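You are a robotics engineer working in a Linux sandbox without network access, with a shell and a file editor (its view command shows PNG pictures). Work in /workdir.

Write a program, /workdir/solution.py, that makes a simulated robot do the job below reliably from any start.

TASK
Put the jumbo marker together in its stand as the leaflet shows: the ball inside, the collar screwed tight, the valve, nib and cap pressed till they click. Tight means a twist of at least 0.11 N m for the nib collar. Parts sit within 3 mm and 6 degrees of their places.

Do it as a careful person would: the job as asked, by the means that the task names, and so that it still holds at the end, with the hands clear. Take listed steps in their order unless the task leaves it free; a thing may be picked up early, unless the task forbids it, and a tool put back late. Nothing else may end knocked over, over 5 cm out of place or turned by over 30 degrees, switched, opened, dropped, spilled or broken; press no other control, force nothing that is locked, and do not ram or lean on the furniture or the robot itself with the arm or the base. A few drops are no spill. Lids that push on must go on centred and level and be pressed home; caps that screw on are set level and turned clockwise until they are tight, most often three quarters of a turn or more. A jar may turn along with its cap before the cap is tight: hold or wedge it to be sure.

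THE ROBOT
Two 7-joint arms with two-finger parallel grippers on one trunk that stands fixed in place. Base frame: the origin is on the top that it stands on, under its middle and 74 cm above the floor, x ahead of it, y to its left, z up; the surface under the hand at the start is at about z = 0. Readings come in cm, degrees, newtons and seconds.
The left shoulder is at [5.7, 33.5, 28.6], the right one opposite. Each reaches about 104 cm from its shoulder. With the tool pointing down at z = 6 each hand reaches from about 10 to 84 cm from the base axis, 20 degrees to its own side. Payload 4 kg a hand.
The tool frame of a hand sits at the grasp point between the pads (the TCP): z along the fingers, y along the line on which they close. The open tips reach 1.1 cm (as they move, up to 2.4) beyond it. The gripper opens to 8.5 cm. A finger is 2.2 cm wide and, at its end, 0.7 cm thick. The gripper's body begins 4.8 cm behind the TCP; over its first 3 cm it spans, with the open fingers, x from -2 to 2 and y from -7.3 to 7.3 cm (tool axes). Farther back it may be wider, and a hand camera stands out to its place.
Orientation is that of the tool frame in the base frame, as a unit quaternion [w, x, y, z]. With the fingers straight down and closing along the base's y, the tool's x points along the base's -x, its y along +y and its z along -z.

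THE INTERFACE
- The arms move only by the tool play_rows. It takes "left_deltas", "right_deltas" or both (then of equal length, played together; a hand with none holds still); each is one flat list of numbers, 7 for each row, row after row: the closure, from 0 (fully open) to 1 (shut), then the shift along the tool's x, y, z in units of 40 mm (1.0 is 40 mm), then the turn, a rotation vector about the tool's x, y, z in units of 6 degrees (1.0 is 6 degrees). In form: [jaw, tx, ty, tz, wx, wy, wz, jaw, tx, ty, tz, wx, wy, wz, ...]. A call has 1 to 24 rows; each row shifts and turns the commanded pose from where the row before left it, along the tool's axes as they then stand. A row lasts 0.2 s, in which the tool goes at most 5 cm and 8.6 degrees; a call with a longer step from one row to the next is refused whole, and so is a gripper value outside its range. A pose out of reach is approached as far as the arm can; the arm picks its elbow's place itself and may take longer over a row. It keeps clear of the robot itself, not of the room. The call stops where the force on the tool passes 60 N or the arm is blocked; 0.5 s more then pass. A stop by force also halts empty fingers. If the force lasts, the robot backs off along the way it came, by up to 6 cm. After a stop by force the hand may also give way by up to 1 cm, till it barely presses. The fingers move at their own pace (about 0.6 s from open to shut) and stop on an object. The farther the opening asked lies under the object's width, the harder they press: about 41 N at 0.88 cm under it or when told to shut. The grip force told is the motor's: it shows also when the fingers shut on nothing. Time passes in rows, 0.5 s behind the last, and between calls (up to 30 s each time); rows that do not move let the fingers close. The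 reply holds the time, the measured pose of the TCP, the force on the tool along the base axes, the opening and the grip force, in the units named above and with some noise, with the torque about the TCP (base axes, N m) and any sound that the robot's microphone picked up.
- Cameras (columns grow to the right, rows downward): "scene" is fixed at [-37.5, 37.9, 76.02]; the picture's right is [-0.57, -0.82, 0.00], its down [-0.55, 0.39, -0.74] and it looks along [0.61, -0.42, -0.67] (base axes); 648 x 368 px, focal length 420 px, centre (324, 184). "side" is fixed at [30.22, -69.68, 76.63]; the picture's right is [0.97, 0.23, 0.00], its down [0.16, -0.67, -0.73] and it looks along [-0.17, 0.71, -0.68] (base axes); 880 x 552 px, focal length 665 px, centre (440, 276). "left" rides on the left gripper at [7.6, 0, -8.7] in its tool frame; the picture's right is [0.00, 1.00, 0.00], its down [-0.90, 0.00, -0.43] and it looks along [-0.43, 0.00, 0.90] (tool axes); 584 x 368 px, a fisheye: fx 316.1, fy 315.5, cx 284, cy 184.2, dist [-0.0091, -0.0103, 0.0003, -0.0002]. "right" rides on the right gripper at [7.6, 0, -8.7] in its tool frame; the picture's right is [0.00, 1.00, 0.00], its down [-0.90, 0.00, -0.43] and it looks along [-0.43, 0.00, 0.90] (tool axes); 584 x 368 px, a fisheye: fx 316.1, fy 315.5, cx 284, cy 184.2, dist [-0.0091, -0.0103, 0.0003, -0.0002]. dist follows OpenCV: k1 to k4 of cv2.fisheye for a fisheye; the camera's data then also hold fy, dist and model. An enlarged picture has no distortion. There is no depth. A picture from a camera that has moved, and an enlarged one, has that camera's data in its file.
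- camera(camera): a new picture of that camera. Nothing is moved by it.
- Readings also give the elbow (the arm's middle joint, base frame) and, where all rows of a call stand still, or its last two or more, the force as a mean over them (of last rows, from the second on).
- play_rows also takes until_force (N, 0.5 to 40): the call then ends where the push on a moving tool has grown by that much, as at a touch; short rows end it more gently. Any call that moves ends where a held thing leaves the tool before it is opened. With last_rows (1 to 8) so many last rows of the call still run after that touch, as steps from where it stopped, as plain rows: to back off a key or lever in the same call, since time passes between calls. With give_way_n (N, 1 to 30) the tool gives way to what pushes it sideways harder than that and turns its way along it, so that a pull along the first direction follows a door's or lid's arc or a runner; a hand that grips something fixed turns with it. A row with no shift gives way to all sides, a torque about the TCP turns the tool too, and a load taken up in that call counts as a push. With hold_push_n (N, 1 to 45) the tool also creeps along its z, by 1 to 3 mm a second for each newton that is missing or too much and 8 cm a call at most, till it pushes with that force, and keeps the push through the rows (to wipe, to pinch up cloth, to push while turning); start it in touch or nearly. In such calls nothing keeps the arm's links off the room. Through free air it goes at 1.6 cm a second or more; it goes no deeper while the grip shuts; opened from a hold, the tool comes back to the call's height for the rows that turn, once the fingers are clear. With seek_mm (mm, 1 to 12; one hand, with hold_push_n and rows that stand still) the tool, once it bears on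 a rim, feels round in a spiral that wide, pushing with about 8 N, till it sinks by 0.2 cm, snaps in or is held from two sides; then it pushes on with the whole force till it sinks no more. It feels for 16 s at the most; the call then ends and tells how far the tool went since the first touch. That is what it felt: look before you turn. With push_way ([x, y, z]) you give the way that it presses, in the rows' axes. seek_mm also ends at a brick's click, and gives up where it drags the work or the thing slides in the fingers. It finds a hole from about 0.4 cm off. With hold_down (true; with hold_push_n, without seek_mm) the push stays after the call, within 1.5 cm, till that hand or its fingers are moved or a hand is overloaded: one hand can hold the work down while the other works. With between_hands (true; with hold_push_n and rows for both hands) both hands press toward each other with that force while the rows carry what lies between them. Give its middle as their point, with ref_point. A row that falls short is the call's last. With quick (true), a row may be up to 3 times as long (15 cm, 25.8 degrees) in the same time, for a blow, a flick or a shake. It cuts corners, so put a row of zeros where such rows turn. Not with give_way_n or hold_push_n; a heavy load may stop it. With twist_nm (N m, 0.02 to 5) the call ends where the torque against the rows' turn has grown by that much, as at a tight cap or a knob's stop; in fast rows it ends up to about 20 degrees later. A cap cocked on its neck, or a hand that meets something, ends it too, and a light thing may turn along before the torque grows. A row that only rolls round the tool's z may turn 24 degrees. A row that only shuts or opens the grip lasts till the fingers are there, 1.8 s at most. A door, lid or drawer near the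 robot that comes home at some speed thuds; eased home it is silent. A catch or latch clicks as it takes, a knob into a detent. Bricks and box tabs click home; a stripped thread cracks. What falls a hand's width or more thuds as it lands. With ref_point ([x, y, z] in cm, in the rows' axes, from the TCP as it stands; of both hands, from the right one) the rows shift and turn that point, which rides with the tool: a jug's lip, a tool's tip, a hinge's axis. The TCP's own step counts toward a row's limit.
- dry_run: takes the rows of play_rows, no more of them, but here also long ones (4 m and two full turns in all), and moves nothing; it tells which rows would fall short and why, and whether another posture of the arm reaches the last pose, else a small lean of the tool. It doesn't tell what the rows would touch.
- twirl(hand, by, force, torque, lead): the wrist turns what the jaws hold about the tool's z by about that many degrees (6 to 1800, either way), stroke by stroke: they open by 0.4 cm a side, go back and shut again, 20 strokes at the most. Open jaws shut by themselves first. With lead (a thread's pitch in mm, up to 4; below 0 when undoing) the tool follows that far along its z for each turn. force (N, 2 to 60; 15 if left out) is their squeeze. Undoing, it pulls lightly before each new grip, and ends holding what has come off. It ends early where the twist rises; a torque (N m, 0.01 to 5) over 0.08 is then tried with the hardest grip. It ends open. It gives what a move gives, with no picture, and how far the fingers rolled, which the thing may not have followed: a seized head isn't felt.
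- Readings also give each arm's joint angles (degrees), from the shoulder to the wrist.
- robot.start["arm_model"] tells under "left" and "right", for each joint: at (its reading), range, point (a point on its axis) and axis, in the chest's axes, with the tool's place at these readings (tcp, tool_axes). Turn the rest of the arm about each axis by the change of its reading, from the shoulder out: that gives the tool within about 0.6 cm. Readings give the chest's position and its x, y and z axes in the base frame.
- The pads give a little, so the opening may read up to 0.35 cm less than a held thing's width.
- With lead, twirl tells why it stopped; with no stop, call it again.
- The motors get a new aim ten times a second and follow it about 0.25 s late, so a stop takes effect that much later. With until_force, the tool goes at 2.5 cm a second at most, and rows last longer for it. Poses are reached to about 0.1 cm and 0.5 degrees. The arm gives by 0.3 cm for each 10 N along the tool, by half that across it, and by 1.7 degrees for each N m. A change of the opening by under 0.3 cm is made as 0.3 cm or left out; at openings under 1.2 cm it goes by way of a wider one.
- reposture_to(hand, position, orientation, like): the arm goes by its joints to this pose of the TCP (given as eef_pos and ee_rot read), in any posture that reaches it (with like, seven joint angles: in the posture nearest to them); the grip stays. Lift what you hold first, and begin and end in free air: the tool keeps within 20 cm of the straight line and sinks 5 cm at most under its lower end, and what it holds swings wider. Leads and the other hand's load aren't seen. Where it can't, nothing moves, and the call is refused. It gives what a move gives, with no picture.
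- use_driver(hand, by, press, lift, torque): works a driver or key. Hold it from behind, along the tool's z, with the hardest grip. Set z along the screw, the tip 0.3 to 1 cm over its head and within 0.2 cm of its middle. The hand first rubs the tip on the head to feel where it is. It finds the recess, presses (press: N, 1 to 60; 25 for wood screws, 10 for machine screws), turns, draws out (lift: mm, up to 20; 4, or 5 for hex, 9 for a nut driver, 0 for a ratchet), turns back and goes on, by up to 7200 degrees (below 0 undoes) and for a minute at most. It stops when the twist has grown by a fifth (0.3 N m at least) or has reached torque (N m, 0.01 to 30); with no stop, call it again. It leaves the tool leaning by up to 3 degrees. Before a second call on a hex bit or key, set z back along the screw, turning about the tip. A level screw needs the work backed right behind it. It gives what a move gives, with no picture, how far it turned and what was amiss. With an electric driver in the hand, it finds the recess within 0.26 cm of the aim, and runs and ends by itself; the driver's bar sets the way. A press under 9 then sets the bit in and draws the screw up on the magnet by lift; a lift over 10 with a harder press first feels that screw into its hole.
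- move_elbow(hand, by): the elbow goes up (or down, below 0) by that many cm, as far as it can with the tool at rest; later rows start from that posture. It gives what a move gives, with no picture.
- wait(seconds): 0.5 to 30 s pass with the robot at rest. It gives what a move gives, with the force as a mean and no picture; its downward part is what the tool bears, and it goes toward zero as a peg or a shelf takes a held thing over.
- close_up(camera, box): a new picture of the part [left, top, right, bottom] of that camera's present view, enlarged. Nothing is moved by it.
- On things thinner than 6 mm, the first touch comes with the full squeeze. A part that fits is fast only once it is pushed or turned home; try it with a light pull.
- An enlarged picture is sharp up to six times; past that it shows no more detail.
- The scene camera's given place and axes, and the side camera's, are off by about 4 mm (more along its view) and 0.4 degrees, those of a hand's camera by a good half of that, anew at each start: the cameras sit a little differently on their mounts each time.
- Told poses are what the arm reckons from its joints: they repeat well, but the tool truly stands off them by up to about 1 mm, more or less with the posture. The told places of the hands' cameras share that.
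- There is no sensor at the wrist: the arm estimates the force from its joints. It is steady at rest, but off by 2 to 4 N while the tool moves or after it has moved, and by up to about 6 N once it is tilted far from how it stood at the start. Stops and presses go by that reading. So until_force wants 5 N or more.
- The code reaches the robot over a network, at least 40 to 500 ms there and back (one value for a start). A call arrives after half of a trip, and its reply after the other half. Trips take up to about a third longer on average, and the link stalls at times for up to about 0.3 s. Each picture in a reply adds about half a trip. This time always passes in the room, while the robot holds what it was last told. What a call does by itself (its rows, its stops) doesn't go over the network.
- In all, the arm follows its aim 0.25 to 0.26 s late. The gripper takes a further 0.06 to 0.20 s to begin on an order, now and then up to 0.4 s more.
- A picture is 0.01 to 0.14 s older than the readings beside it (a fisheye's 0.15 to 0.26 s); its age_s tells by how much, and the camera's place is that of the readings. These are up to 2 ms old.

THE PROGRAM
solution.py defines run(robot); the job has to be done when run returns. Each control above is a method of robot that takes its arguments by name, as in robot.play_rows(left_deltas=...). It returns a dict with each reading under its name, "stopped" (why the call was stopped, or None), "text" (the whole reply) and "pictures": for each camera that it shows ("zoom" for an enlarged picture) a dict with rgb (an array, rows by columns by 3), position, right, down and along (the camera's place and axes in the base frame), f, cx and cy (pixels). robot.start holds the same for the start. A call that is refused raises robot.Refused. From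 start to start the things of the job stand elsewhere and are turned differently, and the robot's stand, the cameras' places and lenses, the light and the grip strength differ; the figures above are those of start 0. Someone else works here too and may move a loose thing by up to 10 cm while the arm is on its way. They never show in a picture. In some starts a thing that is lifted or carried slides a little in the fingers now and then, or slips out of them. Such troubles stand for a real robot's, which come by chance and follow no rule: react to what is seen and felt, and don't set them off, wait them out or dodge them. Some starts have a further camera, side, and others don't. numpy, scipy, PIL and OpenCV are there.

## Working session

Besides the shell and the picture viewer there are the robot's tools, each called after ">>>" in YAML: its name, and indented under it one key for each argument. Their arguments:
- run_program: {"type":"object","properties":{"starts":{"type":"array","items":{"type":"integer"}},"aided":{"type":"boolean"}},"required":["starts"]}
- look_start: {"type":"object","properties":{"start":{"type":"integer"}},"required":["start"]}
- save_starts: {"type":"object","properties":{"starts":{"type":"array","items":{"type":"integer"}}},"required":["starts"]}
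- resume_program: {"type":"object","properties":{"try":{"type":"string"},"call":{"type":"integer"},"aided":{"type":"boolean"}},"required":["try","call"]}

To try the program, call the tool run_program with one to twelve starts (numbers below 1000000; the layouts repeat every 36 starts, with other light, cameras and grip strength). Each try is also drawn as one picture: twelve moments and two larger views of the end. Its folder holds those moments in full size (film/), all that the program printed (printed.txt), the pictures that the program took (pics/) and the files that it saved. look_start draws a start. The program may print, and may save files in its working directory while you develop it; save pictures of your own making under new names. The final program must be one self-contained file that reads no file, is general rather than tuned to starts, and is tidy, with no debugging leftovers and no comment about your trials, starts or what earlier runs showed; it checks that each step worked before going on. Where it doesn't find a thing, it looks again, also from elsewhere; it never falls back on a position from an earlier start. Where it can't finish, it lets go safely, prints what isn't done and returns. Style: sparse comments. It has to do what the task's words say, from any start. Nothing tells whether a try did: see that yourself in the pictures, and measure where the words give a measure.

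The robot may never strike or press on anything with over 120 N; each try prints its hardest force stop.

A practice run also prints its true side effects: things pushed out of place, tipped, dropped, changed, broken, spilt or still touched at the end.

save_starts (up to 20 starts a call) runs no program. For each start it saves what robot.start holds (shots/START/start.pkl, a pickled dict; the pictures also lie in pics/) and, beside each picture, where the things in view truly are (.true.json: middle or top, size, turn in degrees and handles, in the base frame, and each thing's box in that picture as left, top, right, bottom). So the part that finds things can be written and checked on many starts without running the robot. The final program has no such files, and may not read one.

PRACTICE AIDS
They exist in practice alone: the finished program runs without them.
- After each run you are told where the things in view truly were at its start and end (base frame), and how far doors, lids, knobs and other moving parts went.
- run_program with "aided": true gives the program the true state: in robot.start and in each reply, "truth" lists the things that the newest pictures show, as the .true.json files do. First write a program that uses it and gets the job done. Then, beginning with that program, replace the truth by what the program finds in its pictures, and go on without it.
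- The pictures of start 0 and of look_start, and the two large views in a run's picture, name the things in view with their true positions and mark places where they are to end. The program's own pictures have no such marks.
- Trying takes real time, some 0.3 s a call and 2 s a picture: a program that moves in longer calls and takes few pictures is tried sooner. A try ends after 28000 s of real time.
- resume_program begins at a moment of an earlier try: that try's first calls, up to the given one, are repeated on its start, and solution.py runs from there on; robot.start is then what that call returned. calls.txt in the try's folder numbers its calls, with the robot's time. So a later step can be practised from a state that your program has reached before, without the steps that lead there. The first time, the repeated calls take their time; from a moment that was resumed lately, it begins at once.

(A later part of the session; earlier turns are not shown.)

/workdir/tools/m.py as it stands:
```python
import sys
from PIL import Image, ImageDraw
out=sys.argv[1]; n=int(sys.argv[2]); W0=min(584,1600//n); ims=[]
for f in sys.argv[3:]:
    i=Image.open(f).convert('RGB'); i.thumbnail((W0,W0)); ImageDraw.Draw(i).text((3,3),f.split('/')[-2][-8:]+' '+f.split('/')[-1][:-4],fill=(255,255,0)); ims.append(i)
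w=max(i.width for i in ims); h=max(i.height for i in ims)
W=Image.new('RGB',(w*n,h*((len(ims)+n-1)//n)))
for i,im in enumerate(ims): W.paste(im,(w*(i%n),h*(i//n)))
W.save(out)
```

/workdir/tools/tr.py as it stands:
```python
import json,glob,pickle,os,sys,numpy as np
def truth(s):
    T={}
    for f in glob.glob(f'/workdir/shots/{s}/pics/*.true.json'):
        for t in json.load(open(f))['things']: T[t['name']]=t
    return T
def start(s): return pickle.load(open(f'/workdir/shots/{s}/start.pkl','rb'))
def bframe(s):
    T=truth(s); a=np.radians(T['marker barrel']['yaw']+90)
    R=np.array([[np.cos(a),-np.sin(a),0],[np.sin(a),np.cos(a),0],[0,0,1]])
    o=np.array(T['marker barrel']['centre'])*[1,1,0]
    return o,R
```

```bash
cd /workdir && sed -n 1,380p src/job.py
```

```text
# ---------------------------------------------------------------- getting about and seeing things

class Bench:
    """What is where, and how a hand gets to a pose or a view among it."""

    def __init__(self, robot):
        self.cell = Cell(robot)
        self.room = Room([View(picture) for picture in robot.start["pictures"].values()])
        self.centre, self.top, self.built = self.room.origin, MOUTH, [BARREL_PART]
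        self.loose, self.load, self.busy = {}, {hand: None for hand in HANDS}, set()

    def stand(self):
        found = Obstacles()
        found.cylinder(self.centre, self.centre + UP * 2.9, 4.15)
        found.cylinder(self.centre, self.centre + UP * 5.2, 2.3)
        return found

    def fixtures(self, without=(), margin=0.6):
        """All that stands or lies on the table."""
        found = Obstacles(self.room.furniture(margin), mast(), self.stand(),
                          *[part.obstacle(pose) for part, pose in self.loose.items() if part not in without])
        if BARREL_PART not in without:
            found.cylinder(self.centre, self.centre + UP * self.top, 1.45)
        return found

    def screens(self):
        """What may stand in a line of sight."""
        return Obstacles(self.fixtures(PARTS, -0.5), self.cell.columns())

    def space(self, hand, gap=None, without=(), more=(), alone=False):
        cell, spheres = self.cell, []
        gap = cell.gap(hand) if gap is None else gap
        if self.load[hand]:
            part, held = self.load[hand]
            spheres = [part.spheres(held)]
        elif gap > 6 and not without:
            spheres = [[0, y, z, 1.9] for y in (-2.5, 0, 2.5) for z in (0.2, -2.5)]
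        other = [] if alone else [cell.body(OTHER[hand])]
        obstacles = Obstacles(self.room.surfaces(), self.fixtures(without), cell.arms[OTHER[hand]].column(), *other, *more)
        return Space(cell.arms[hand], obstacles, np.vstack([hand_spheres(gap), *spheres]))

    def reachable(self, hand, goals, room=0.5, more=(), count=4):
        space = self.space(hand, more=more, alone=OTHER[hand] not in self.busy)
        return space.ranked(goals, self.cell.joints(hand), room, count)

    @contextmanager
    def staying(self, *hands):
        """These hands keep their places meanwhile."""
        busy, self.busy = self.busy, self.busy | set(hands)
        try:
            yield
        finally:
            self.busy = busy

    def travel(self, hand, goals, room=0.5, more=()):
        """Takes a hand to the best of some goals; the other arm makes way unless it is busy."""
        cell, other = self.cell, OTHER[hand]
        for odd, goal in product((0.04, 2), self.reachable(hand, goals, room, more)[:5]):
            if other not in self.busy:
                with suppress(NoWay):
                    self.make_way(other, np.linspace(cell.joints(hand), goal.posture, 6))
            try:
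                if self.space(hand).clearance(goal.posture[None])[0] > min(room, 0.3) and self.take_posture(hand, goal.posture, odd):
                    say('travel', hand, goal.p, goal.r[:, 2], np.degrees(goal.posture).round(), goal.cost)
                    return goal
            finally:
                self.check_load(hand)
        raise NoWay(f"the {hand} arm finds no way")

    def take_posture(self, hand, posture, odd):
        """Finds a way and goes it, carrying a load straight if it can; plans anew where the robot does otherwise."""
        cell, space, refused = self.cell, self.space(hand), []
        leashes = (9, 18, 200) if self.load[hand] else (200,)
        while len(refused) < 3:
            paths = (space.route(cell.joints(hand), posture, cell.rng, leash, odd, refused) for leash in leashes)
            path = next(filter(None, paths), None)
            say('  route', hand, path and len(path), len(refused))
            if not path:
                break
            refused.append(cell.follow(hand, path))
            if refused[-1] is None:
                return True
        return False

    def make_way(self, hand, postures):
        """Parks a hand if it is near the other arm in any of these postures."""
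        cell = self.cell
        bodies = Obstacles(*[cell.body(OTHER[hand], q) for q in postures])
        shape = hand_spheres(cell.gap(hand))
        links, radii, spheres = cell.arms[hand].spheres(cell.joints(hand)[None], shape)
        if bodies.clearance(links[0], radii) < 2.5 or bodies.clearance(spheres[0], shape[:, 3]) < 2.5:
            self.park(hand, bodies)

    def park(self, hand, shunned=Obstacles()):
        foot, goals = self.cell.arms[hand].foot, []
        for azimuth, reach, height in block_of(range(-20, 141, 20), (22, 32), (36, 50)):
            p = foot + heading(np.sign(foot[1]) * azimuth) * reach + UP * height
            away = min(np.linalg.norm(flat(p) - self.centre), 40) + 2 * min(shunned.distance(p + UP * 10), 20)
            goals += [Goal(p, frame(-UP, heading(yaw)), -0.1 * away) for yaw in range(0, 360, 90)]
        with self.staying(*HANDS):
            self.travel(hand, goals, 3.0, [shunned])

    def check_load(self, hand):
        if self.load[hand] and self.cell.gap(hand) < self.load[hand][0].width - 0.55:
            part, self.load[hand] = self.load[hand][0], None
            raise Trouble(f"the {part.name} slipped out of the fingers")

    def nearer_hands(self, point):
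        def awkward(hand):
            distance = np.linalg.norm(flat(point) - self.cell.arms[hand].foot)
            return distance + 8 * max(0, 13 - distance)
        return sorted(HANDS, key=awkward)

    def crown(self):
        """The highest piece of the marker that is wide enough to go by, and its pose."""
        part = [part for part in self.built if part not in (BALL_PART, NIB_PART)][-1]
        return part.showing, Pose(self.centre + UP * part.seat, UP)

    def find_marker(self, views):
        (shape, crown), level = self.crown(), np.eye(3)[:2]
        stand = slid(views, STAND, Pose(self.centre + UP * BOARD_TOP, UP), lattice(*level, 12, 0.25))
        stand = slid(views, STAND, stand, lattice(*level, 0.25, 0.05))
        if stand.score < 0.25:
            raise Trouble("the marker is not to be seen")
        crown = Pose(flat(stand.foot) + UP * crown.foot[2], UP)
        views = [self.cell.close_up(hand, shape.middle(crown), 5) for hand in HANDS]
        crown = fit(views, shape, slid(views, shape, crown, lattice(*level, 0.4)), tied(shape, crown, np.eye(3), [1, 1, 0.1], [0.2] * 3))
        say('marker', stand.foot, stand.score, crown.foot, crown.score, tru('barrel'))
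        for v in views: snap('marker', v, [(shape, crown)])
        self.centre = flat((crown if crown.score > 0.5 else stand).foot)

    def ball_near(self, views, near, reach):
        pose = slid(views, GLINT, GLINT.posed(near + UP * 0.18, UP), lattice(*np.eye(3)[:2], reach))
        pose = slid(views, GLINT, pose, lattice(*np.eye(3)[:2], 0.12, 0.03))
        for v in views: snap('ball', v, [(GLINT, pose)])
        say('ball', GLINT.middle(pose), pose.score, tru('ball'))
        return BALL.posed(GLINT.middle(pose) - UP * 0.18, UP, pose.score)

    def close_ups(self, views, point, radius):
        return [self.cell.close_up(hand, point, radius) for hand, view in views.items()
                if self.screens().passing(point, view.at) > 0.8 and view.shows(point, radius / 2)]

    def find_ball(self, views):
        near = self.room.place([7.2, 15, 2.9])
        close = self.close_ups(views, near, 3)
        if close:
            pose = self.ball_near(close, near, 0.8)
            if pose.score > 0.5:
                return pose

    def find_part(self, part, views):
        """Looks for a loose part in both hands' views from above."""
        shape, screens, grid, tried = part.shape, self.screens(), self.room.grid(), []
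        for view in views.values():
            for spot in [spot for spot in spots(view, shape, grid)[:25] if screens.passing(spot, view.at) > 0][:6]:
                spot = spot + (view.at - spot) * (self.room.ground(spot) + shape.radius - spot[2]) / (view.at - spot)[2]
                tried.append(best_of(slid([view], shape, shape.posed(spot, axis), lattice(*np.eye(3)[:2], 1.2, 0.2))
                                     for axis in [*map(heading, range(0, 360, 20)), UP, -UP]))
        seen = []
        for rough in sorted(tried, key=lambda pose: -pose.score):
            near = shape.middle(rough)
            if len(seen) < 3 and all(np.linalg.norm(near - spot) > 3 for spot in seen):
                seen.append(near)
                close = self.close_ups(views, near, 4.5)
                if close:
                    pose = locate(close, shape, near, 1.4)
                    say('survey', part.name, len(close), rough.score, shape.middle(pose), pose.axis, pose.score, tru(part.name))
                    for v in close: snap('s_' + part.name, v, [(shape, pose)])
                    if pose.score > 0.45:
                        return pose

    def overview(self, ahead, sides):
        """Both hands' pictures from high over the table."""
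        cell, placed = self.cell, []
        for hand in sorted(HANDS, key=lambda hand: -abs(self.room.local(cell.pose(hand)[0])[1])):
            if not self.load[hand]:
                cell.grip(hand, FULL_GAP)
            goals = [Goal(*viewpoint(self.room.place([ahead, sides[HANDS.index(hand)], 0]) + off, -UP, 42,
                                     heading(self.room.board[2] + a + b)), 0.03 * abs(b) + 0.4 * np.linalg.norm(off))
                     for a in (0, 180) for b in (0, -15, 15, -30, 30, -50, 50, 90) for off in block_of((0, -6, 6), (0, -6, 6), [0])]
            with self.staying(*placed), suppress(NoWay):
                self.travel(hand, goals)
                placed.append(hand)
        views = {hand: cell.look(hand) for hand in HANDS}
        for v in views.values(): snap('survey', v)
        return views

    def find_parts(self, parts, views):
        for part in parts:
            pose = self.find_ball(views) if part is BALL_PART else self.find_part(part, views)
            if pose:
                self.loose[part] = pose

    def survey(self, parts):
        """Looks the table over for the board, the marker and these loose parts."""
        views = self.overview(1, (14, -14))
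        self.room = Room(list(views.values()), self.room)
        say('room', self.room.board, self.room.score, self.room.leaflet, self.room.leaflet_score)
        self.find_marker(list(views.values()))
        self.find_parts(parts, views)

    def look_at(self, hand, point, ways, distance=21):
        """Takes a hand's camera to a view of a point; ways are directions of sight with their costs."""
        screens, goals = self.screens(), []
        for way, cost in ways:
            cost += 2 * max(0, 2 - screens.passing(point - way * 4, point - way * distance))
            goals += [Goal(*viewpoint(point, way, distance, back, lift), cost + 0.01 * abs(lift - 12))
                      for back in unit(np.cross(way, frame(way)[:, 0]) @ turns(way, np.radians(np.arange(0, 360, 45))))
                      for lift in (12, -12)]
        self.cell.grip(hand, FULL_GAP)
        self.travel(hand, goals, 1.0)

    def inspect(self, hand, part):
        """Two close views across a lying part, which settle its pose and that of its neighbours."""
        near = {other: other.shape.middle(pose) for other, pose in self.loose.items()}
        near = {other: spot for other, spot in near.items() if np.linalg.norm(spot - near[part]) < 8 and other.piece}
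        views, used = {other: [] for other in near}, []
        for _ in range(2):
            ways = [heading(a, -e) for e in (72, 60, 45) for a in range(0, 360, 15)] + [-UP]
            self.look_at(hand, near[part], [(way, 6 * abs(way @ self.loose[part].axis) + 3 * abs(way[2] + 0.95))
                                            for way in ways if all(angle_between(way, u) > 28 for u in used)])
            for other, spot in near.items():
                views[other].append(self.cell.close_up(hand, spot, 3.8))
            used.append(near[part] - views[part][-1].at)
        for other in near.keys() - {part}:
            pose = self.loose[other]
            pose = fit(views[other], other.shape, pose, tied(other.shape, pose, np.eye(3), [0.3] * 3, [8] * 3))
            if pose.score > 0.5:
                self.loose[other] = pose
        pose = locate(views[part], part.shape, near[part], 1.0)
        sure = way_round(views[part], part.shape, pose)
        say('inspect', part.name, part.shape.middle(pose), pose.axis, pose.score, sure, tru(part.name))
        for v in views[part]: snap('i_' + part.name, v, [(part.shape, pose)])
        if pose.score < 0.5 or sure < 0.15:
            raise Trouble(f"the {part.name} is not where it was")
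        self.loose[part] = pose

    def glance(self, hand, shape, pose, reach=0.8, turn=0.1):
        """A thing of known height as a hand's camera sees it from where it is."""
        view = self.cell.close_up(hand, shape.middle(pose), shape.length / 2 + 2)
        seen = slid([view], shape, pose, lattice(*np.eye(3)[:2], reach))
        seen = fit([view], shape, seen, tied(shape, pose, np.eye(3), [3, 3, 0.02], [0.1, 0.1, turn]))
        say('glance', seen.foot - pose.foot, angle_between(seen.axis, pose.axis), seen.score)
        snap('glance', view, [(shape, seen)])
        return seen

    def side_view(self, hand, point, used, whim=0):
        """Takes a camera to a fresh view of the marker from the side, past the other hand and with the bare table behind."""
        cell, other = self.cell, OTHER[hand]
        ways = np.array([heading(a, -e) for e in (16, 26, 38) for a in range(0, 360, 12)])
        gripper = cell.gripper(other)
        before = gripper.passing(point - ways * 1.5, point - ways * 23)
        ground = point - ways * point[2] / ways[:, 2:]
        behind = Obstacles(gripper, self.room.furniture(), mast(), cell.columns()).passing(point + ways * 3, ground)
        behind[self.room.local(ground)[:, 0] < -27] = 0
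        costs = 2.5 * np.maximum(0, 1.8 - before) + np.clip(0.7 * (3 - behind), 0, 2.5) + 2.5 * abs(ways[:, 2] + 0.43)
        costs += cell.rng.uniform(0, whim, len(ways))
        for k, way in enumerate(used):
            alike = unit(ways * [1, 1, 0]) @ unit(flat(way))
            costs += 20 * (alike > 0.9) + (k == len(used) - 1) * 4 * alike ** 2
        with self.staying(other):
            self.look_at(hand, point, [(way, cost) for way, cost in zip(ways, costs) if cost < 12], 23)


# ---------------------------------------------------------------- the job

HOVER, BACK = 1.8, 4.5


class Job(Bench):

    def __init__(self, robot):
        super().__init__(robot)
        self.resting, self.mishaps = None, 0

    def over_marker(self, hand, part, held):
        """Goals at which a held part hangs upright over the marker, with room to go down and to let go."""
        space, goals = self.space(hand, part.width + 1.2, (BARREL_PART,), alone=True), []
        across = unit(self.cell.arms[OTHER[hand]].foot - self.cell.arms[hand].foot)
        for azimuth in range(0, 360, 12):
            p, r = upright(held, azimuth, self.centre + UP * (self.top + HOVER))
            low = p - UP * (self.top + HOVER - part.placed)
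            onward = np.array([low, low - r[:, 2] * BACK])
            room = space.hand_clearance(onward, r).min()
            if room > 0.8:
                goals.append(Goal(p, r, 2 * max(0, 0.4 - r[:, 2] @ across) + 0.5 * max(0, 3 - room), [(q, r) for q in onward]))
        return goals

    def approaches(self, hand, part, found, margin=0.12):
        """Goals from which the open fingers get to these grips; the note has the grip, the way back and the opening."""
        arm, surfaces, goals = self.cell.arms[hand], self.room.surfaces(), []
        things = Obstacles(self.fixtures((part,)), self.cell.arms[OTHER[hand]].column())
        everything = Obstacles(surfaces, things, part.obstacle(self.loose[part]))
        for width in {grip.note for grip in found}:
            left = [grip for grip in found if grip.note == width]
            for spare, price in ((0.0, None), (1.4, 0.0), (0.9, 0.4), (0.5, 1.2)):
                if not left:
                    break
                p, r, shape = np.array([g.p for g in left]), np.array([g.r for g in left]), hand_spheres(width + spare)
                room = Space(arm, things, shape).hand_clearance(p, r)
                free = (room > 0.12) & (Space(arm, surfaces, shape).hand_clearance(p, r) > margin)
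                if not spare:
                    left = [grip for grip, good in zip(left, free) if good]
                    continue
                done = np.zeros(len(left), bool)
                for ways in (np.tile(UP, (len(left), 1)), -r[:, :, 2]):
                    k = np.flatnonzero(free & ~done)
                    for back in (0.0, 0.7, 1.5, 2.5):
                        k = k[Space(arm, everything, shape).hand_clearance(p[k] + ways[k] * back, r[k]) > margin - 0.02]
                    done[k] = True
                    goals += [Goal(p[i] + ways[i] * BACK, r[i], left[i].cost + price + 4 * max(0, 0.6 - room[i]),
                                   [(p[i], r[i])], (left[i], ways[i], width + spare)) for i in k]
                left = [grip for grip, good in zip(left, done & (room > 0.6)) if not good]
        return goals

    def grip_goals(self, hand, part):
        """Approaches to a loose part after which this hand can also set it on the marker."""
        pose, later, goals = self.loose[part], {}, []
        for goal in self.approaches(hand, part, ball_grips(pose) if part is BALL_PART else grips(part, pose)):
            held = pose.seen_from(goal.note[0].p, goal.r)
            kind = tuple(np.round(held.axis * 20))
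            if kind not in later:
                best = self.space(hand, part.width, alone=True).ranked(
                    self.over_marker(hand, part, held), self.cell.joints(hand), count=1) if part.piece else [goal]
                later[kind] = 0.5 * best[0].cost if best else None, self.cell.rng.uniform(0, min(self.mishaps, 2))
            if later[kind][0] is not None:
                goals.append(goal._replace(cost=goal.cost + sum(later[kind])))
        return goals

    def pick(self, hand, part, goals):
        cell, shape, planned = self.cell, part.shape, self.loose[part]
        cell.grip(hand, goals[0].note[2])
        grip, way, gap = self.travel(hand, goals).note
        cell.grip(hand, gap)
        say('grip', part.name, hand, grip.p, 'axis in tool', grip.r.T @ planned.axis, 'z', grip.r[:, 2], 'way', way, gap, grip.cost)
        if part is BALL_PART:
            seen = self.ball_near([cell.close_up(hand, shape.middle(planned), 2.5)], shape.middle(planned), 0.8)
        else:
            seen = self.glance(hand, shape, planned, turn=10)
        if seen.score < 0.4 or np.linalg.norm(seen.foot - planned.foot) > 0.7:
            raise Trouble(f"the {part.name} is not where it was")
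        turn = swing(planned.axis, seen.axis)
        p, r = seen.foot + turn @ (grip.p - planned.foot), turn @ grip.r
        cell.shift(hand, p + way * 3, r)
        cell.shift(hand, p, r, step=0.15, until_force=8)
        if np.linalg.norm(cell.pose(hand)[0] - p) < 0.35 and max(0.65, grip.note - 0.7) < cell.grip(hand, 0) < grip.note + 0.25:
            held = seen.seen_from(*cell.pose(hand))
            if part.piece and abs(held.axis[1]) < 0.5:
                held = Pose(held.foot * [1, 0, 1], held.axis * [1, 0, 1])
            self.load[hand] = part, held
            del self.loose[part]
        else:
            cell.grip(hand, gap)
        cell.shift(hand, p + way * BACK, r, step=0.7)
        if not self.load[hand]:
            raise Trouble(f"the fingers missed the {part.name}")
        self.check_load(hand)

    def options(self, part, goals_of):
        """The hands that can get at a part, each with its best goals; the better hand comes first."""
        found = [(hand, self.space(hand, part.width + 1.4, alone=True).ranked(goals_of(hand, part), self.cell.joints(hand)))
                 for hand in HANDS]
        say('options', part.name, [(h, [round(float(g.cost), 1) for g in goals[:2]]) for h, goals in found])
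        return sorted([(hand, goals[:8]) for hand, goals in found if goals], key=lambda option: option[1][0].cost)

    def take(self, part, goals_of):
        """Picks a part up, if a hand can; tells which hand."""
        for hand, goals in self.options(part, goals_of):
            with suppress(NoWay):
                self.pick(hand, part, goals)
                return hand

    def lay_down(self, hand):
        """Lays the held part flat on a free spot of the board."""
        cell, (part, held), goals = self.cell, self.load[hand], []
        shape, things = part.shape, Obstacles(self.fixtures(), cell.columns())
        spots = self.room.place(block_of(range(-3, 13, 3), [*range(-19, 9, 3)], [BOARD_TOP]))
        room = np.minimum(things.distance(spots + UP * 2), 8)
```

```bash
cd /workdir && sed -n 381,760p src/job.py; cat src/dbg.py src/x_ball.py
```

```text
        hand_room = Space(cell.arms[hand], self.room.surfaces(), hand_spheres(cell.gap(hand)))
        for k in np.argsort(0.1 * np.linalg.norm(spots - self.centre, axis=1) - room)[:4]:
            for azimuth, roll in product(range(0, 360, 30), (0, -15, 15, -30, 30)):
                pose = shape.posed(spots[k], heading(azimuth, shape.rest))
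                pose.foot[2] += BOARD_TOP - np.vstack(shape.placed(pose.foot, pose.axis))[:, 2].min()
                r = spin(pose.axis, roll) @ frame(pose.axis, -UP) @ frame(held.axis, [1e-3, 0, 1]).T
                p = pose.foot - r @ held.foot
                goals.append(Goal(p + UP * BACK, r, 8 - room[k] + 5 * max(0, 0.1 - hand_room.hand_clearance(p, r)), [(p, r)], pose))
        goal = self.travel(hand, goals)
        cell.shift(hand, goal.p - UP * (BACK - 1.2))
        cell.shift(hand, goal.p - UP * (BACK + 0.1), step=0.1, until_force=8)
        self.load[hand], self.loose[part] = None, goal.note
        cell.grip(hand, cell.gap(hand) + 1.2)
        cell.shift(hand, goal.p)

    def clear(self, part):
        """Lays a part that cannot be gripped as it lies elsewhere, or else a neighbour that is in the way."""
        def distance(other):
            return np.linalg.norm(other.shape.middle(self.loose[other]) - part.shape.middle(self.loose[part]))

        near = sorted([other for other in self.loose if other.piece and distance(other) < 6], key=distance)
        for margin, other in product((0.12, 0.0, -0.12), near):
            found = rough_grips(other, self.loose[other])
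            hand = self.take(other, lambda hand, _: self.approaches(hand, other, found, margin))
            if hand:
                return self.lay_down(hand)
        raise Trouble(f"the {part.name} cannot be reached")

    def fetch(self, part):
        """Picks a loose part up so that it can go on the marker; tells with which hand."""
        if part not in self.loose:
            raise Trouble(f"the {part.name} is not to be seen")
        for _ in range(3):
            if part is not BALL_PART:
                self.inspect(self.nearer_hands(self.loose[part].foot)[0], part)
            hand = self.take(part, self.grip_goals)
            if hand:
                return hand
            self.clear(part)
        raise Trouble(f"the {part.name} cannot be gripped")

    def align(self, hand, height):
        """Brings the held part upright over the marker, with its lower end at this height."""
        cell, foot = self.cell, self.centre + UP * height
        for _ in range(3):
            now, (p, r) = self.load[hand][1].moved(*cell.pose(hand)), cell.aim[hand]
            if np.linalg.norm(flat(now.foot - foot)) < 0.04 and abs(now.foot[2] - height) < 0.15 and now.axis[2] > 0.99995:
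                break
            turn = swing(now.axis, UP)
            cell.shift(hand, foot + turn @ (p - now.foot), turn @ r, step=0.5)
            self.check_load(hand)

    def crown_view(self, hand, point, covered):
        """A close view of the marker's top, and the point at which it shows the crown's upper end."""
        shape, pose = self.crown()
        view = self.cell.close_up(hand, point, 6)
        hidden = view.hidden.copy()
        view.hide(covered, 0.25)
        seen = slid([view], shape, pose, across(view, pose.foot, 1.2, 0.1))
        seen = fit([view], shape, seen, tied(shape, pose, frame(pose.foot - view.at), [3, 3, 0.02], [0.1] * 3))
        say('  crown', seen.foot - pose.foot, seen.score)
        snap('crown', view, [(shape, seen)])
        view.hidden = hidden
        return (view, seen.at(shape.length)) if seen.score > 0.4 else None

    def anchored(self, view, spot):
        """The view, shifted so that it shows the crown just where it is taken to be."""
        shape, pose = self.crown()
        top, view = pose.at(shape.length), copy(view)
        view.at = top - unit(spot - view.at) * np.linalg.norm(top - view.at)
        return view

    def sight(self, hand, whim):
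        """The other hand's camera measures how the held part hangs against the marker."""
        cell, other, (part, held) = self.cell, OTHER[hand], self.load[hand]
        shape, point, used, found = part.aloft, self.centre + UP * (self.top + 0.8), [], []
        for _ in range(4):
            self.side_view(other, point, used, whim)
            self.check_load(hand)
            p, r = cell.pose(hand)
            used.append(point - cell.pose(other)[0] - cell.pose(other)[1] @ LENS)
            guess = held.moved(p, r)
            found += filter(None, [self.crown_view(other, point, shape.placed(guess.foot, guess.axis))])
            pairs = [(a, found[-1]) for a in found[:-1] if 35 < angle_between(flat(a[0].at - point), flat(found[-1][0].at - point)) < 145]
            for pair in pairs[::-1]:
                crown, pose = self.crown()
                self.centre = flat(crossing([(view.at, spot) for view, spot in pair], pose.at(crown.length), (2, 2, 0.1)))
                views, pads = [self.anchored(*seen) for seen in pair], p + r[:, 2] * 1.8
                slipped = [Pose(guess.foot - pads, guess.axis, -0.003 * abs(a)).moved(pads, spin(r[:, 1], a)) for a in range(-48, 49, 8)]
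                pose = likeliest(views, shape, slipped, 1.2, r[:, 1])
                say('sight', pose.foot - guess.foot, angle_between(pose.axis, guess.axis), pose.score, 'centre', self.centre, tru('barrel'), tru(part.name))
                for v in views: snap('sight', v, [(shape, pose), self.crown()])
                as_expected = np.linalg.norm(pose.foot - guess.foot) < 0.25 and angle_between(pose.axis, guess.axis) < 3
                if pose.score > (0.33 if as_expected else 0.42):
                    self.load[hand] = part, pose.seen_from(p, r)
                    return pose
        raise Trouble(f"the {part.name} and the marker are not to be seen together")

    def lined_up(self, hand):
        """A last look from where the other hand is: has nothing shifted?"""
        part, held = self.load[hand]
        pose = held.moved(*self.cell.pose(hand))
        seen = self.crown_view(OTHER[hand], self.centre + UP * self.top, part.shape.placed(pose.foot, pose.axis))
        if not seen:
            return False
        view = self.anchored(*seen)
        now = fit([view], part.aloft, pose, tied(part.shape, pose, frame(pose.foot - view.at), [1, 1, 0.02], [1, 1, 10]), 0.6)
        say('lined up', now.foot - pose.foot, angle_between(now.axis, pose.axis), now.score)
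        snap('lined', view, [(part.shape, now)])
        return now.score > 0.3 and np.linalg.norm(now.foot - pose.foot) < 0.2 and angle_between(now.axis, pose.axis) < 4.5

    def insert(self, hand):
        cell, part = self.cell, self.load[hand][0]
        for attempt in range(4):
            self.travel(hand, self.over_marker(hand, *self.load[hand]))
            pose = self.sight(hand, 2 * (attempt + self.mishaps))
            if angle_between(pose.axis, UP) > 12:
                continue
            self.align(hand, self.top + 1.0)
            if not self.lined_up(hand):
                continue
            (p, r), held = cell.aim[hand], self.load[hand][1]
            cell.shift(hand, p - UP * (self.top + 1.15 - part.placed), step=0.1, until_force=8)
            height = held.moved(*cell.pose(hand)).foot[2]
            say('lowered', part.name, height, part.placed, tru(part.name))
            if height < part.caught:
                self.load[hand], self.resting, self.top = None, part, max(height, part.placed) + part.shape.length
                cell.grip(hand, part.width + 1.2)
                cell.shift(hand, cell.aim[hand][0] - r[:, 2] * BACK, step=1)
                return
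            cell.shift(hand, p + UP * 0.8, step=0.5)
            self.check_load(hand)
        raise Trouble(f"the {part.name} does not go in")

    def on_marker(self, part, hand=None):
        """Is the part on the marker, or the ball in it? A hand that is named already has it in view."""
        cell, shape, used = self.cell, part.showing, []
        pose = Pose(self.centre + UP * part.placed, UP)
        point, ready, hand = shape.middle(pose), hand, hand or self.nearer_hands(self.centre)[0]
        if part is BALL_PART:
            self.look_at(hand, self.centre + UP * MOUTH, [(-UP, 0)], 19)
            view = cell.close_up(hand, point, 2.5)
            seen = slid([view], BALL, pose, lattice(*np.eye(3)[:2], 0.7))
            say('inside', seen.foot - pose.foot, seen.score, tru('ball'))
            snap('inside', view, [(BALL, seen)])
            return seen.score > 0.6
        for attempt in range(3):
            if attempt or not ready:
                self.side_view(hand, point, used)
            view = cell.close_up(hand, point, 5)
            used.append(point - view.at)
            seen = slid([view], shape, pose, block_of(*[np.arange(-0.4, 0.5, 0.2)] * 2, np.arange(-1, 1.3, 0.1)))
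            seen = fit([view], shape, seen, tied(shape, seen, frame(used[-1]), [1, 1, 0.02], [1, 1, 10]))
            say('witness', seen.foot - pose.foot, angle_between(seen.axis, UP), seen.score)
            snap('witness', view, [(shape, seen)])
            if seen.score > 0.5 and angle_between(seen.axis, UP) < 12:
                return True
        return False

    def from_above(self, height, lowest):
        p = self.centre + UP * height
        return [Goal(p, r, 0.0, [(self.centre + UP * lowest, r)]) for r in (frame(-UP, heading(a)) for a in range(0, 360, 30))]

    def press(self, part):
        """Pushes the part home with shut fingers, a little harder each time, till it clicks."""
        cell, hand, tip = self.cell, self.nearer_hands(self.centre)[0], tip_reach(0)
        home = part.seat + part.shape.length
        cell.grip(hand, 0)
        self.travel(hand, self.from_above(self.top + tip + 3, home + tip))
        (over, r), force = cell.aim[hand], 0.0
        cell.shift(hand, over - UP * 2.4, still=3)
        idle = cell.force(hand)[2]
        while "snap" not in cell.heard and force < 50 and cell.pose(hand)[0][2] - tip > home - 0.6:
            drift = flat(self.centre - cell.pose(hand)[0])
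            if cell.shift(hand, cell.aim[hand][0] - UP * (0.22 if force < 35 else 0.12) + 0.7 * drift, still=2):
                break
            force = cell.force(hand)[2] - idle
        height = cell.pose(hand)[0][2] - tip
        say('pressed', part.name, force, height, home, cell.heard, tru(part.name))
        cell.shift(hand, over, r)
        if "snap" not in cell.heard and not (force >= 50 and height < home + 0.1):
            raise Trouble(f"the {part.name} does not click")

    def barrel_grips(self, hand, more):
        """Goals from which a hand gets hold of the barrel from the side."""
        space, goals = self.space(hand, 5.5, (BARREL_PART,), more, alone=True), []
        for azimuth, pitch, height, side in product(range(0, 360, 10), (0, 12, 24, 36), (8.2, 9.4), (1, -1)):
            r = frame(-heading(azimuth, pitch), UP * side)
            p = self.centre + UP * height - r[:, 2] * 1.1
            room = space.hand_clearance(p - np.outer([0, 3, 6], r[:, 2]), r).min()
            if room > 0.5:
                goals.append(Goal(p - r[:, 2] * 6, r, 0.02 * pitch + 0.5 * max(0, 2 - room), [(p, r)]))
        return goals

    def hold_barrel(self, hand, more):
        cell = self.cell
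        cell.grip(hand, 5.5)
        p, r = self.travel(hand, self.barrel_grips(hand, more), more=more[1:]).onward[0]
        pose = Pose(self.centre + UP * (self.top - COLLAR.length), UP)
        view = cell.close_up(hand, pose.foot, 4.5)
        seen = slid([view], COLLAR, pose, lattice(r[:, 1], UP, 0.9, 0.06))
        seen = fit([view], COLLAR, seen, tied(COLLAR, seen, frame(pose.foot - view.at), [1, 1, 0.02], [0.2] * 3))
        say('barrel', seen.foot - pose.foot, seen.score)
        snap('hold', view, [(COLLAR, seen)])
        if seen.score > 0.3:
            aside = r[:, 1] * (r[:, 1] @ (seen.foot - pose.foot))
            p, self.centre = p + aside, self.centre + aside
        if cell.shift(hand, p, step=0.4, until_force=10) or abs(cell.grip(hand, 0) - BARREL_PART.width) > 0.35:
            self.leave_barrel(hand)
            raise Trouble("the fingers missed the barrel")

    def leave_barrel(self, hand):
        self.cell.grip(hand, 5.5)
        p, r = self.cell.aim[hand]
        self.cell.shift(hand, p - r[:, 2] * 6)

    def collar_below(self, hand):
        """The collar as a hand over it sees it from two sides; the errors of its camera cancel."""
        cell, views = self.cell, []
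        guess = Pose(self.centre + UP * (self.top - COLLAR.length), UP)
        for attempt in range(2):
            if attempt:
                q = cell.joints(hand)
                q[6] -= math.copysign(math.radians(170), q[6])
                cell.follow(hand, [q])
            views.append(cell.close_up(hand, COLLAR.middle(guess), 4))
        pose = best_of(slid(views, COLLAR, Pose(guess.foot + UP * dz, UP), lattice(*np.eye(3)[:2], 0.8)) for dz in np.arange(-1, 1.1, 0.25))
        pose = fit(views, COLLAR, pose, tied(COLLAR, pose, np.eye(3), [1, 1, 1], [0.2, 0.2, 0.2]))
        say('collar below', pose.foot, pose.score, self.centre, tru('collar'))
        for v in views: snap('below', v, [(COLLAR, pose)])
        return pose if pose.score > 0.3 else guess

    def twirl(self, hand, holder):
        cell, tip, rolled = self.cell, tip_reach(2.8), 0
        sideways = cell.pose(holder)[1][:, 1]
        goals = self.from_above(self.top + tip + 3, COLLAR_PART.seat + tip)
        self.travel(hand, [goal._replace(cost=2 - 2 * abs(goal.r[:, 0] @ sideways)) for goal in goals])
        before = self.collar_below(hand)
        self.centre = flat(before.foot)
        cell.shift(hand, self.centre + UP * cell.aim[hand][0][2])
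        stopped = cell.shift(hand, self.centre + UP * (self.top - COLLAR.length + 0.5 + tip), step=0.3, until_force=10)
        while not stopped and rolled < 1800:
            stopped = cell.call("twirl", hand=hand, by=600, force=15, torque=0.2, lead=3)
            rolled += cell.reading["fingers rolled"]
            cell.aim[hand], cell.closure[hand] = cell.pose(hand), 1 - cell.gap(hand) / FULL_GAP
        cell.shift(hand, self.centre + UP * (self.top + tip + 3))
        after = self.collar_below(hand)
        say('twirled', rolled, stopped, before.foot, after.foot, tru('collar'))
        if "torque" not in (stopped or "") or after.foot[2] > COLLAR_PART.seat + 0.45:
            raise Trouble("the collar is not tight")

    def screw(self):
        """One hand holds the barrel while the other turns the collar down till the twist rises."""
        cell, tip, plans = self.cell, tip_reach(2.8), []
        swept = sweep(self.centre + UP * (COLLAR_PART.seat + 0.4 + tip), 4.2)
        for hand in HANDS:
            for goal in self.reachable(hand, self.from_above(self.top + tip + 3, COLLAR_PART.seat + tip), count=1)[:1]:
                more = swept, cell.body(hand, goal.posture)
                for hold in self.reachable(OTHER[hand], self.barrel_grips(OTHER[hand], more[:1]), more=more[1:], count=1)[:1]:
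                    plans.append((goal.cost + hold.cost, hand, more))
        say('screw plans', [p[:2] for p in plans])
        if not plans:
            raise Trouble("the barrel cannot be held")
        _, hand, more = min(plans)
        cell.grip(hand, 4.2)
        self.hold_barrel(OTHER[hand], more)
        try:
            with self.staying(OTHER[hand]):
                self.twirl(hand, OTHER[hand])
        finally:
            self.leave_barrel(OTHER[hand])

    def ball_in_hand(self, hand):
        """Where the ball sits along the pads, which it mirrors as a dark patch."""
        (p, r), depth = self.cell.pose(hand), BALL.middle(self.load[hand][1])[2]
        view, along = self.cell.close_up(hand, p + r[:, 2] * depth, 2), np.arange(-1.2, 1.21, 0.05)
        view.hidden[:] = 0
        points = p + block_of(along, (-0.42, -0.36, 0.36, 0.42), [depth]) @ r.T
        dark = view.sample("dark", view.project(points)).reshape(len(along), -1).mean(1)
        weight = np.nan_to_num(np.clip(dark - np.nanmax(dark) + 1.5, 0, 1))
        ball = BALL.posed(p + r @ [along @ weight / weight.sum(), 0, depth], UP)
        say('ball in hand', BALL.middle(ball.seen_from(p, r)), BALL.middle(self.load[hand][1]), BALL.middle(ball), tru('ball'))
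        snap('inhand', view, [(BALL, ball)])
        return ball.seen_from(p, r)

    def drop_ball(self, hand):
        cell = self.cell
        self.travel(hand, self.from_above(MOUTH + tip_reach(1.2) + 4, MOUTH + tip_reach(1.2)))
        barrel = self.glance(hand, *self.crown(), reach=1.2)
        if barrel.score < 0.35:
            raise Trouble("the marker is not where it was")
        self.centre = flat(barrel.foot)
        self.load[hand] = BALL_PART, self.ball_in_hand(hand)
        self.align(hand, MOUTH + 1.0)
        cell.shift(hand, cell.aim[hand][0] - UP * 1.0, step=0.15, until_force=8)
        self.check_load(hand)
        say('drop', self.load[hand][1].moved(*cell.pose(hand)).foot, tru('ball'), tru('barrel'))
        self.load[hand], self.resting = None, BALL_PART
        cell.grip(hand, 2.4)
        cell.shift(hand, cell.aim[hand][0] + UP * BACK)

    def holder(self):
        return next((hand for hand in HANDS if self.load[hand]), None)

    def take_stock(self, part):
        """Finds out anew where things are: the part may be in a hand, on the table or on the marker."""
        if self.holder() and part.piece and self.mishaps > 1:
            self.lay_down(self.holder())
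        expected = self.resting is part
        self.loose.pop(part, None)
        self.survey(PARTS[PARTS.index(part) + bool(self.holder()):])
        if self.holder():
            return
        if (expected or part not in self.loose) and self.on_marker(part):
            self.loose.pop(part, None)
            self.resting, self.top = part, max(self.top, part.placed + part.shape.length)
            return
        self.resting, self.top = None, max(done.seat + done.shape.length for done in self.built)
        for ahead, sides in ((14, (14, -14)), (-12, (24, -4)), (-12, (4, -24)), (8, (38, -38)), (-14, (44, -44))):
            if part not in self.loose:
                self.find_parts([part], self.overview(ahead, sides))

    def add(self, part):
        if self.resting is not part:
            hand = self.holder() or self.fetch(part)
            self.drop_ball(hand) if part is BALL_PART else self.insert(hand)
            if not self.on_marker(part, hand if part is BALL_PART else OTHER[hand]):
                raise Trouble(f"the {part.name} is not in its place")
        if part is not BALL_PART:
            self.screw() if part is COLLAR_PART else self.press(part)
            self.top = part.seat + part.shape.length
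        self.built.append(part)

    def assemble(self):
        for part in PARTS:
            self.cell.heard, self.mishaps = "", 0
            while part not in self.built:
                try:
                    if self.mishaps or part not in self.loose:
                        self.take_stock(part)
                    self.add(part)
                except Trouble as trouble:
                    print(f"Mishap: {trouble}.")
                    say('TROUBLE', trouble)
                    self.mishaps += 1
                    if self.mishaps == 6:
                        return

    def withdraw(self):
        if self.holder():
            with suppress(Trouble):
                self.lay_down(self.holder())
        for hand in HANDS:
            with suppress(Trouble):
                self.park(hand)


def run(robot):
    job = Job(robot)
    job.assemble()
    job.withdraw()
    missing = [part.name for part in PARTS if part not in job.built]
    print("Not done: " + ", ".join(missing) if missing else "The marker is put together.")


# ================= dev only
import pickle, time, os, traceback
np.set_printoptions(precision=2,suppress=True,linewidth=170)
TRUTH={}; LOG=[]; OUT=globals().get('OUT','.'); RESUME=globals().get('RESUME'); SPY=[None]
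NAMES={'valve':'pump valve','collar':'nib collar','nib':'felt nib','cap':'jumbo cap','ball':'mixing ball','barrel':'marker barrel'}
LOGFILE=open('log.txt','w') if OUT=='.' else None
def say(*a): print(*[round(float(x),2) if isinstance(x,(float,np.floating)) else x for x in a],flush=True,file=LOGFILE)
def pack(r):
    r=dict(r); r['pictures']={k:{**p,'rgb':cv2.imencode('.png',p['rgb'])[1].tobytes()} for k,p in (r.get('pictures') or {}).items()}; return r
def unpack(r):
    r=dict(r); r['pictures']={k:{**p,'rgb':cv2.imdecode(np.frombuffer(p['rgb'],np.uint8),1)} for k,p in r['pictures'].items()}; return r
def records(folder):
    out=[]
    with open(folder+'/record.pkl','rb') as f:
        while True:
            try: out.append(pickle.load(f))
            except EOFError: return out
class Spy:
    def __init__(s,robot,tape=None,save=True):
        s.r=robot; s.Refused=robot.Refused; s.n=0; s.tape=list(tape or []); s.f=open('record.pkl','wb') if save else None; s.t0=time.time(); SPY[0]=s
        s.start=unpack(s.tape.pop(0)[2]) if tape else robot.start; s.keep('start',{},s.start)
    def keep(s,name,k,r):
        if s.f: pickle.dump((name,k,r if isinstance(r,str) else pack(r)),s.f); s.f.flush()
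        if not isinstance(r,str):
            for t in r.get('truth',[]) or []: TRUTH[t['name']]=t
    def __getattr__(s,name):
        def f(**k):
            s.n+=1
            try:
                if s.tape:
                    n0,k0,r=s.tape.pop(0)
                    if n0!=name or k0.get('hand')!=k.get('hand') or k0.get('camera')!=k.get('camera'): raise SystemExit('tape differs at %d: %s for %s'%(s.n,name,n0))
                    if isinstance(r,str): raise s.Refused(r)
                    r=unpack(r); k=k0
                else: r=getattr(s.r,name)(**k)
            except s.Refused as e:
                s.keep(name,k,str(e)); say('#%d'%s.n,name,'REFUSED',e); raise
            s.keep(name,k,r)
            if 'time_s' in r and name not in('camera',):
                h=k.get('hand') or ('left' if 'left_deltas' in k else 'right')
                ex=[l for l in r['text'].split('\n') if not l.startswith(('left_','right_','time_s','chest','left joints','right joints','truth'))]
                if name!='reposture_to' or ex:
                    say('  #%d'%s.n,name[:4],h[0],'t',r['time_s'],r[h+'_eef_pos'],'F',r[h+'_contact_force'],'gap',r[h+'_finger_gap'],r[h+'_grip_force'],{a:b for a,b in k.items() if 'deltas' not in a and name!='reposture_to'} or '',[e[:150] for e in ex] or '')
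            return r
        return f
def snap(name,view,items=()):
    im=view.rgb.copy(); im[view.hidden>0]=im[view.hidden>0]*0.8+np.array([0,25,0])
    for shape,pose in items:
        P,N=outline(view,shape.placed(pose.foot,pose.axis),7)
        for u in view.project(P): cv2.circle(im,(int(u[0]*8),int(u[1]*8)),8,(255,0,0),-1,cv2.LINE_AA,3)
    LOG.append(name); cv2.imwrite(OUT+'/v%03d_%03d_%s.jpg'%(len(LOG),SPY[0].n if SPY[0] else 0,name),im[...,::-1],[cv2.IMWRITE_JPEG_QUALITY,90])
def tru(n):
    t=TRUTH.get(NAMES[n]); return (n,t['centre'],'tilt',t['tilt']) if t else ''
plain_run=run
def run(robot):
    spy=Spy(robot,records(RESUME[0])[:RESUME[1]+1] if RESUME else None)
    try: plain_run(spy)
    finally: say('calls',spy.n,'real',round(time.time()-spy.t0),'cpu',round(time.process_time()))


def run(robot):
    job = Job(robot); cell = job.cell
    rng = np.random.default_rng(int(abs(cell.pose('left')[0][0]) * 100))
    job.survey(PARTS)
    hand = job.fetch(BALL_PART)
    p, r = cell.aim[hand]; t = rng.choice([0, 0.15, 0.4, 0.7, 0.85])
    to = flat(p) * (1 - t) + job.centre * t + UP * (p[2] + 14 * t + rng.uniform(0, 3)) + [*rng.normal(0, 1, 2), 0]
    cell.shift(hand, flat(p) + UP * to[2]); cell.shift(hand, to)
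    job.load[hand] = None; cell.grip(hand, 2.4); say('dropped at', to, t, job.room.local(to))
    cell.shift(hand, flat(to) + UP * 25)
    for k in range(2):
        views = job.overview(1, (14, -14)) if k == 0 else job.overview(14, (14, -14))
        say('ball', tru('ball'), job.room.local(np.array(TRUTH['mixing ball']['centre'])))
        near = np.array(TRUTH['mixing ball']['centre'])
        for v in job.close_ups(views, near, 3): snap('bclose', v)
    job.loose[BALL_PART] = BALL.posed(near, UP)
    job.look_at(job.nearer_hands(near)[0], near, [(heading(a, -70), 0) for a in range(0, 360, 30)])
    snap('bnear', cell.close_up(job.nearer_hands(near)[0], near, 3))
    say('ball', tru('ball'))
```

```bash
cd /workdir && ls runs | tail -12; ls runs/027_start183; for s in 183 184 185 186 187 188 189; do echo $s; grep -v -E '^  #|^travel|^survey|^  route' runs/027_start$s/log.txt | tail -6; done; cat tools/lib.py
```

```text
026_start169
026_start172
027_start180
027_start181
027_start182
027_start183
027_start184
027_start185
027_start186
027_start187
027_start188
027_start189
calls.txt
film
film.png
log.txt
pics
printed.txt
record.pkl
solution.py
v001_005_survey.jpg
v002_005_survey.jpg
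v003_007_marker.jpg
v004_007_marker.jpg
v005_009_ball.jpg
v006_009_ball.jpg
v007_011_s_valve.jpg
v008_011_s_valve.jpg
v009_012_s_collar.jpg
v010_014_s_nib.jpg
v011_014_s_nib.jpg
v012_016_s_cap.jpg
v013_016_s_cap.jpg
v014_022_ball.jpg
v015_039_survey.jpg
v016_039_survey.jpg
v017_041_bclose.jpg
v018_041_bclose.jpg
v019_045_survey.jpg
v020_045_survey.jpg
v021_047_bclose.jpg
v022_047_bclose.jpg
v023_051_bnear.jpg
183
ball [21.   16.74  3.08] 0.87 ('ball', [21.2, 16.7, 2.9], 'tilt', 0)
dropped at [20.27 15.21 14.3 ] 0.15 [ 6.26 13.63 14.3 ]
ball ('ball', [20.5, 15.1, 3.0], 'tilt', 1) [ 6.48 13.5   3.  ]
ball ('ball', [20.5, 15.1, 3.0], 'tilt', 1) [ 6.48 13.5   3.  ]
ball ('ball', [20.5, 15.1, 3.0], 'tilt', 1)
calls 51 real 143 cpu 9
184
ball [29.09 22.04  3.08] 0.87 ('ball', [29.2, 22.0, 2.9], 'tilt', 0)
dropped at [21.53  8.46 24.31] 0.85 [ 0.37  1.14 24.31]
ball ('ball', [23.1, 53.9, 0.6], 'tilt', 67) [-0.8  46.59  0.6 ]
ball ('ball', [23.1, 53.9, 0.6], 'tilt', 67) [-0.8  46.59  0.6 ]
ball ('ball', [23.1, 53.9, 0.6], 'tilt', 67)
calls 45 real 128 cpu 8
185
ball [25.03 14.98  3.08] 0.87 ('ball', [25.1, 15.0, 2.9], 'tilt', 0)
dropped at [24.62 15.63 10.69] 0.0 [ 6.79 15.57 10.69]
ball ('ball', [24.7, 14.1, 3.0], 'tilt', 145) [ 6.81 14.03  3.  ]
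ball ('ball', [24.7, 14.1, 3.0], 'tilt', 145) [ 6.81 14.03  3.  ]
ball ('ball', [24.7, 14.1, 3.0], 'tilt', 145)
calls 50 real 128 cpu 9
186
ball [30.74  8.08  3.08] 0.87 ('ball', [30.8, 8.1, 2.9], 'tilt', 0)
dropped at [30.72  8.55 10.23] 0.0 [ 7.06 15.19 10.23]
ball ('ball', [42.1, 22.7, 0.6], 'tilt', 71) [ 9.43 33.2   0.6 ]
ball ('ball', [42.1, 22.7, 0.6], 'tilt', 71) [ 9.43 33.2   0.6 ]
ball ('ball', [42.1, 22.7, 0.6], 'tilt', 71)
calls 49 real 125 cpu 9
187
ball [23.32 -2.26  3.08] 0.87 ('ball', [23.3, -2.2, 2.9], 'tilt', 0)
dropped at [23.47 -5.45 14.12] 0.15 [ 4.6  13.03 14.12]
ball ('ball', [23.5, -5.4, 3.0], 'tilt', 5) [ 4.66 13.03  3.  ]
ball ('ball', [23.5, -5.4, 3.0], 'tilt', 5) [ 4.66 13.03  3.  ]
ball ('ball', [23.5, -5.4, 3.0], 'tilt', 5)
calls 65 real 223 cpu 25
188
ball [27.13 12.12  3.08] 0.87 ('ball', [27.2, 12.2, 2.9], 'tilt', 0)
dropped at [21.39  2.38 21.19] 0.7 [ 2.66  4.62 21.19]
ball ('ball', [21.4, 2.4, 1.8], 'tilt', 11) [2.67 4.64 1.8 ]
ball ('ball', [21.4, 2.4, 1.8], 'tilt', 11) [2.67 4.64 1.8 ]
ball ('ball', [21.4, 2.4, 1.8], 'tilt', 11)
calls 50 real 141 cpu 9
189
ball [32.86 13.47  3.08] 0.87 ('ball', [33.1, 13.4, 2.9], 'tilt', 0)
dropped at [32.25 14.37 10.92] 0.0 [ 6.3  15.95 10.92]
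ball ('ball', [32.3, 14.0, 3.0], 'tilt', 28) [ 6.43 15.6   3.  ]
ball ('ball', [32.3, 14.0, 3.0], 'tilt', 28) [ 6.43 15.6   3.  ]
ball ('ball', [32.3, 14.0, 3.0], 'tilt', 28)
calls 45 real 114 cpu 9
import sys,glob,os; sys.path.insert(0,'/workdir/tools')
OUT='/tmp/rp'; os.makedirs(OUT,exist_ok=True)
exec(compile(open('/workdir/solution.py').read(),'/workdir/solution.py','exec'))
from tr import truth,start,bframe
class Fake:
    class Refused(Exception): pass
    def __getattr__(s,n): raise SystemExit('tape ended at '+n)
def draw(view,items,size=380):
    im=view.rgb.copy(); im[view.hidden>0]=im[view.hidden>0]*0.6+np.array([0,80,0])
    for shape,pose in items:
        P,N=outline(view,shape.placed(pose.foot,pose.axis),5)
        for u in view.project(P): cv2.circle(im,(int(u[0]*8),int(u[1]*8)),7,(255,0,0),-1,cv2.LINE_AA,3)
    return cv2.resize(im,(size,int(size*im.shape[0]/im.shape[1])),interpolation=cv2.INTER_AREA)
def sheet(ims,n,out='/tmp/a.png'):
    w=max(i.shape[1] for i in ims); h=max(i.shape[0] for i in ims); W=np.zeros((h*((len(ims)+n-1)//n),w*n,3),np.uint8)
    for k,i in enumerate(ims): W[h*(k//n):h*(k//n)+i.shape[0],w*(k%n):w*(k%n)+i.shape[1]]=i
    cv2.imwrite(out,W[...,::-1])
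def upto(run,calls):
    """The Job as it stood when the tape ended."""
    import io,contextlib
    spy=Spy(Fake(),records(glob.glob('/workdir/runs/%s*'%run)[0])[:calls+1],False)
    with contextlib.redirect_stdout(io.StringIO()):
        job=Job(spy)
        try: job.assemble()
        except SystemExit as e: why=e
    print(why); return job
```

```bash
cd /workdir && python3 tools/m.py /tmp/a.png 5 $(for s in 183 184 186 188 189 187; do ls runs/027_start$s/v*bclose.jpg | head -4 ; ls runs/027_start$s/v*bnear.jpg; done); python3 -c "
from PIL import Image; im=Image.open('/tmp/a.png'); print(im.size); im.thumbnail((1500,1500)); im.save('/tmp/a.png')"; grep -E '^travel|^  route|REFUSED|TROUBLE' runs/027_start187/log.txt | cut -c1-220
```

```text
(1600, 1920)
  route left 4 0
travel left [-10.86  47.15  36.  ] [-0. -0. -1.] [-82. -20.  38. 109.  12.  87. 118.] -6.16
  route right 1 0
travel right [ 46.64 -19.72  31.77] [-0.13 -0.19 -0.97] [  23.   25.   -0.   74.    7.   93. -149.] 0.74
  route left None 0
  route left None 0
  route left None 0
  route left None 0
  route left None 0
  route left None 0
  route left None 0
  route left 6 0
travel left [ 16.54 -11.42  31.77] [ 0.18  0.15 -0.97] [  84.   26.   -0.   73.   11.   89. -125.] 5.63
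  route right 1 0
travel right [ 21.99 -60.7   36.  ] [-0. -0. -1.] [ -58.    1.    3.   96.   -0.   83. -120.] -6.75
  route left 1 0
travel left [23.38 -2.16  9.46] [-0. -0. -1.] [  63.   29.   -0.  114.    0.   37. -109.] 1.9
  route right 1 0
travel right [ 46.52 -19.68  31.77] [-0.13 -0.19 -0.97] [  23.   25.   -0.   74.    7.   92. -149.] 0.74
  route left 1 0
travel left [23.7  -3.45 31.77] [-0.13 -0.19 -0.97] [ 54.  10.  -0.  95. -13.  71.  75.] 1.68
  route left 1 0
travel left [31.24  7.15 31.77] [-0.13 -0.19 -0.97] [ 34.   7.  -0.  98. -14.  75.  95.] 0.44
  route right 1 0
travel right [ 47.83 -17.83  31.77] [ 0.13  0.19 -0.97] [ 14.  11.  -0.  93. -10.  65.  44.] 1.47
  route left 1 0
travel left [26.66 25.49 36.  ] [-0. -0. -1.] [ 20. -13.   0. 108.   0.  85.  70.] -6.58
  route right 1 0
travel right [24.86 -5.4  14.96] [ 0.11  0.   -0.99] [ 31.  19. -37. 123.  26.  42.  95.] 0.99
```

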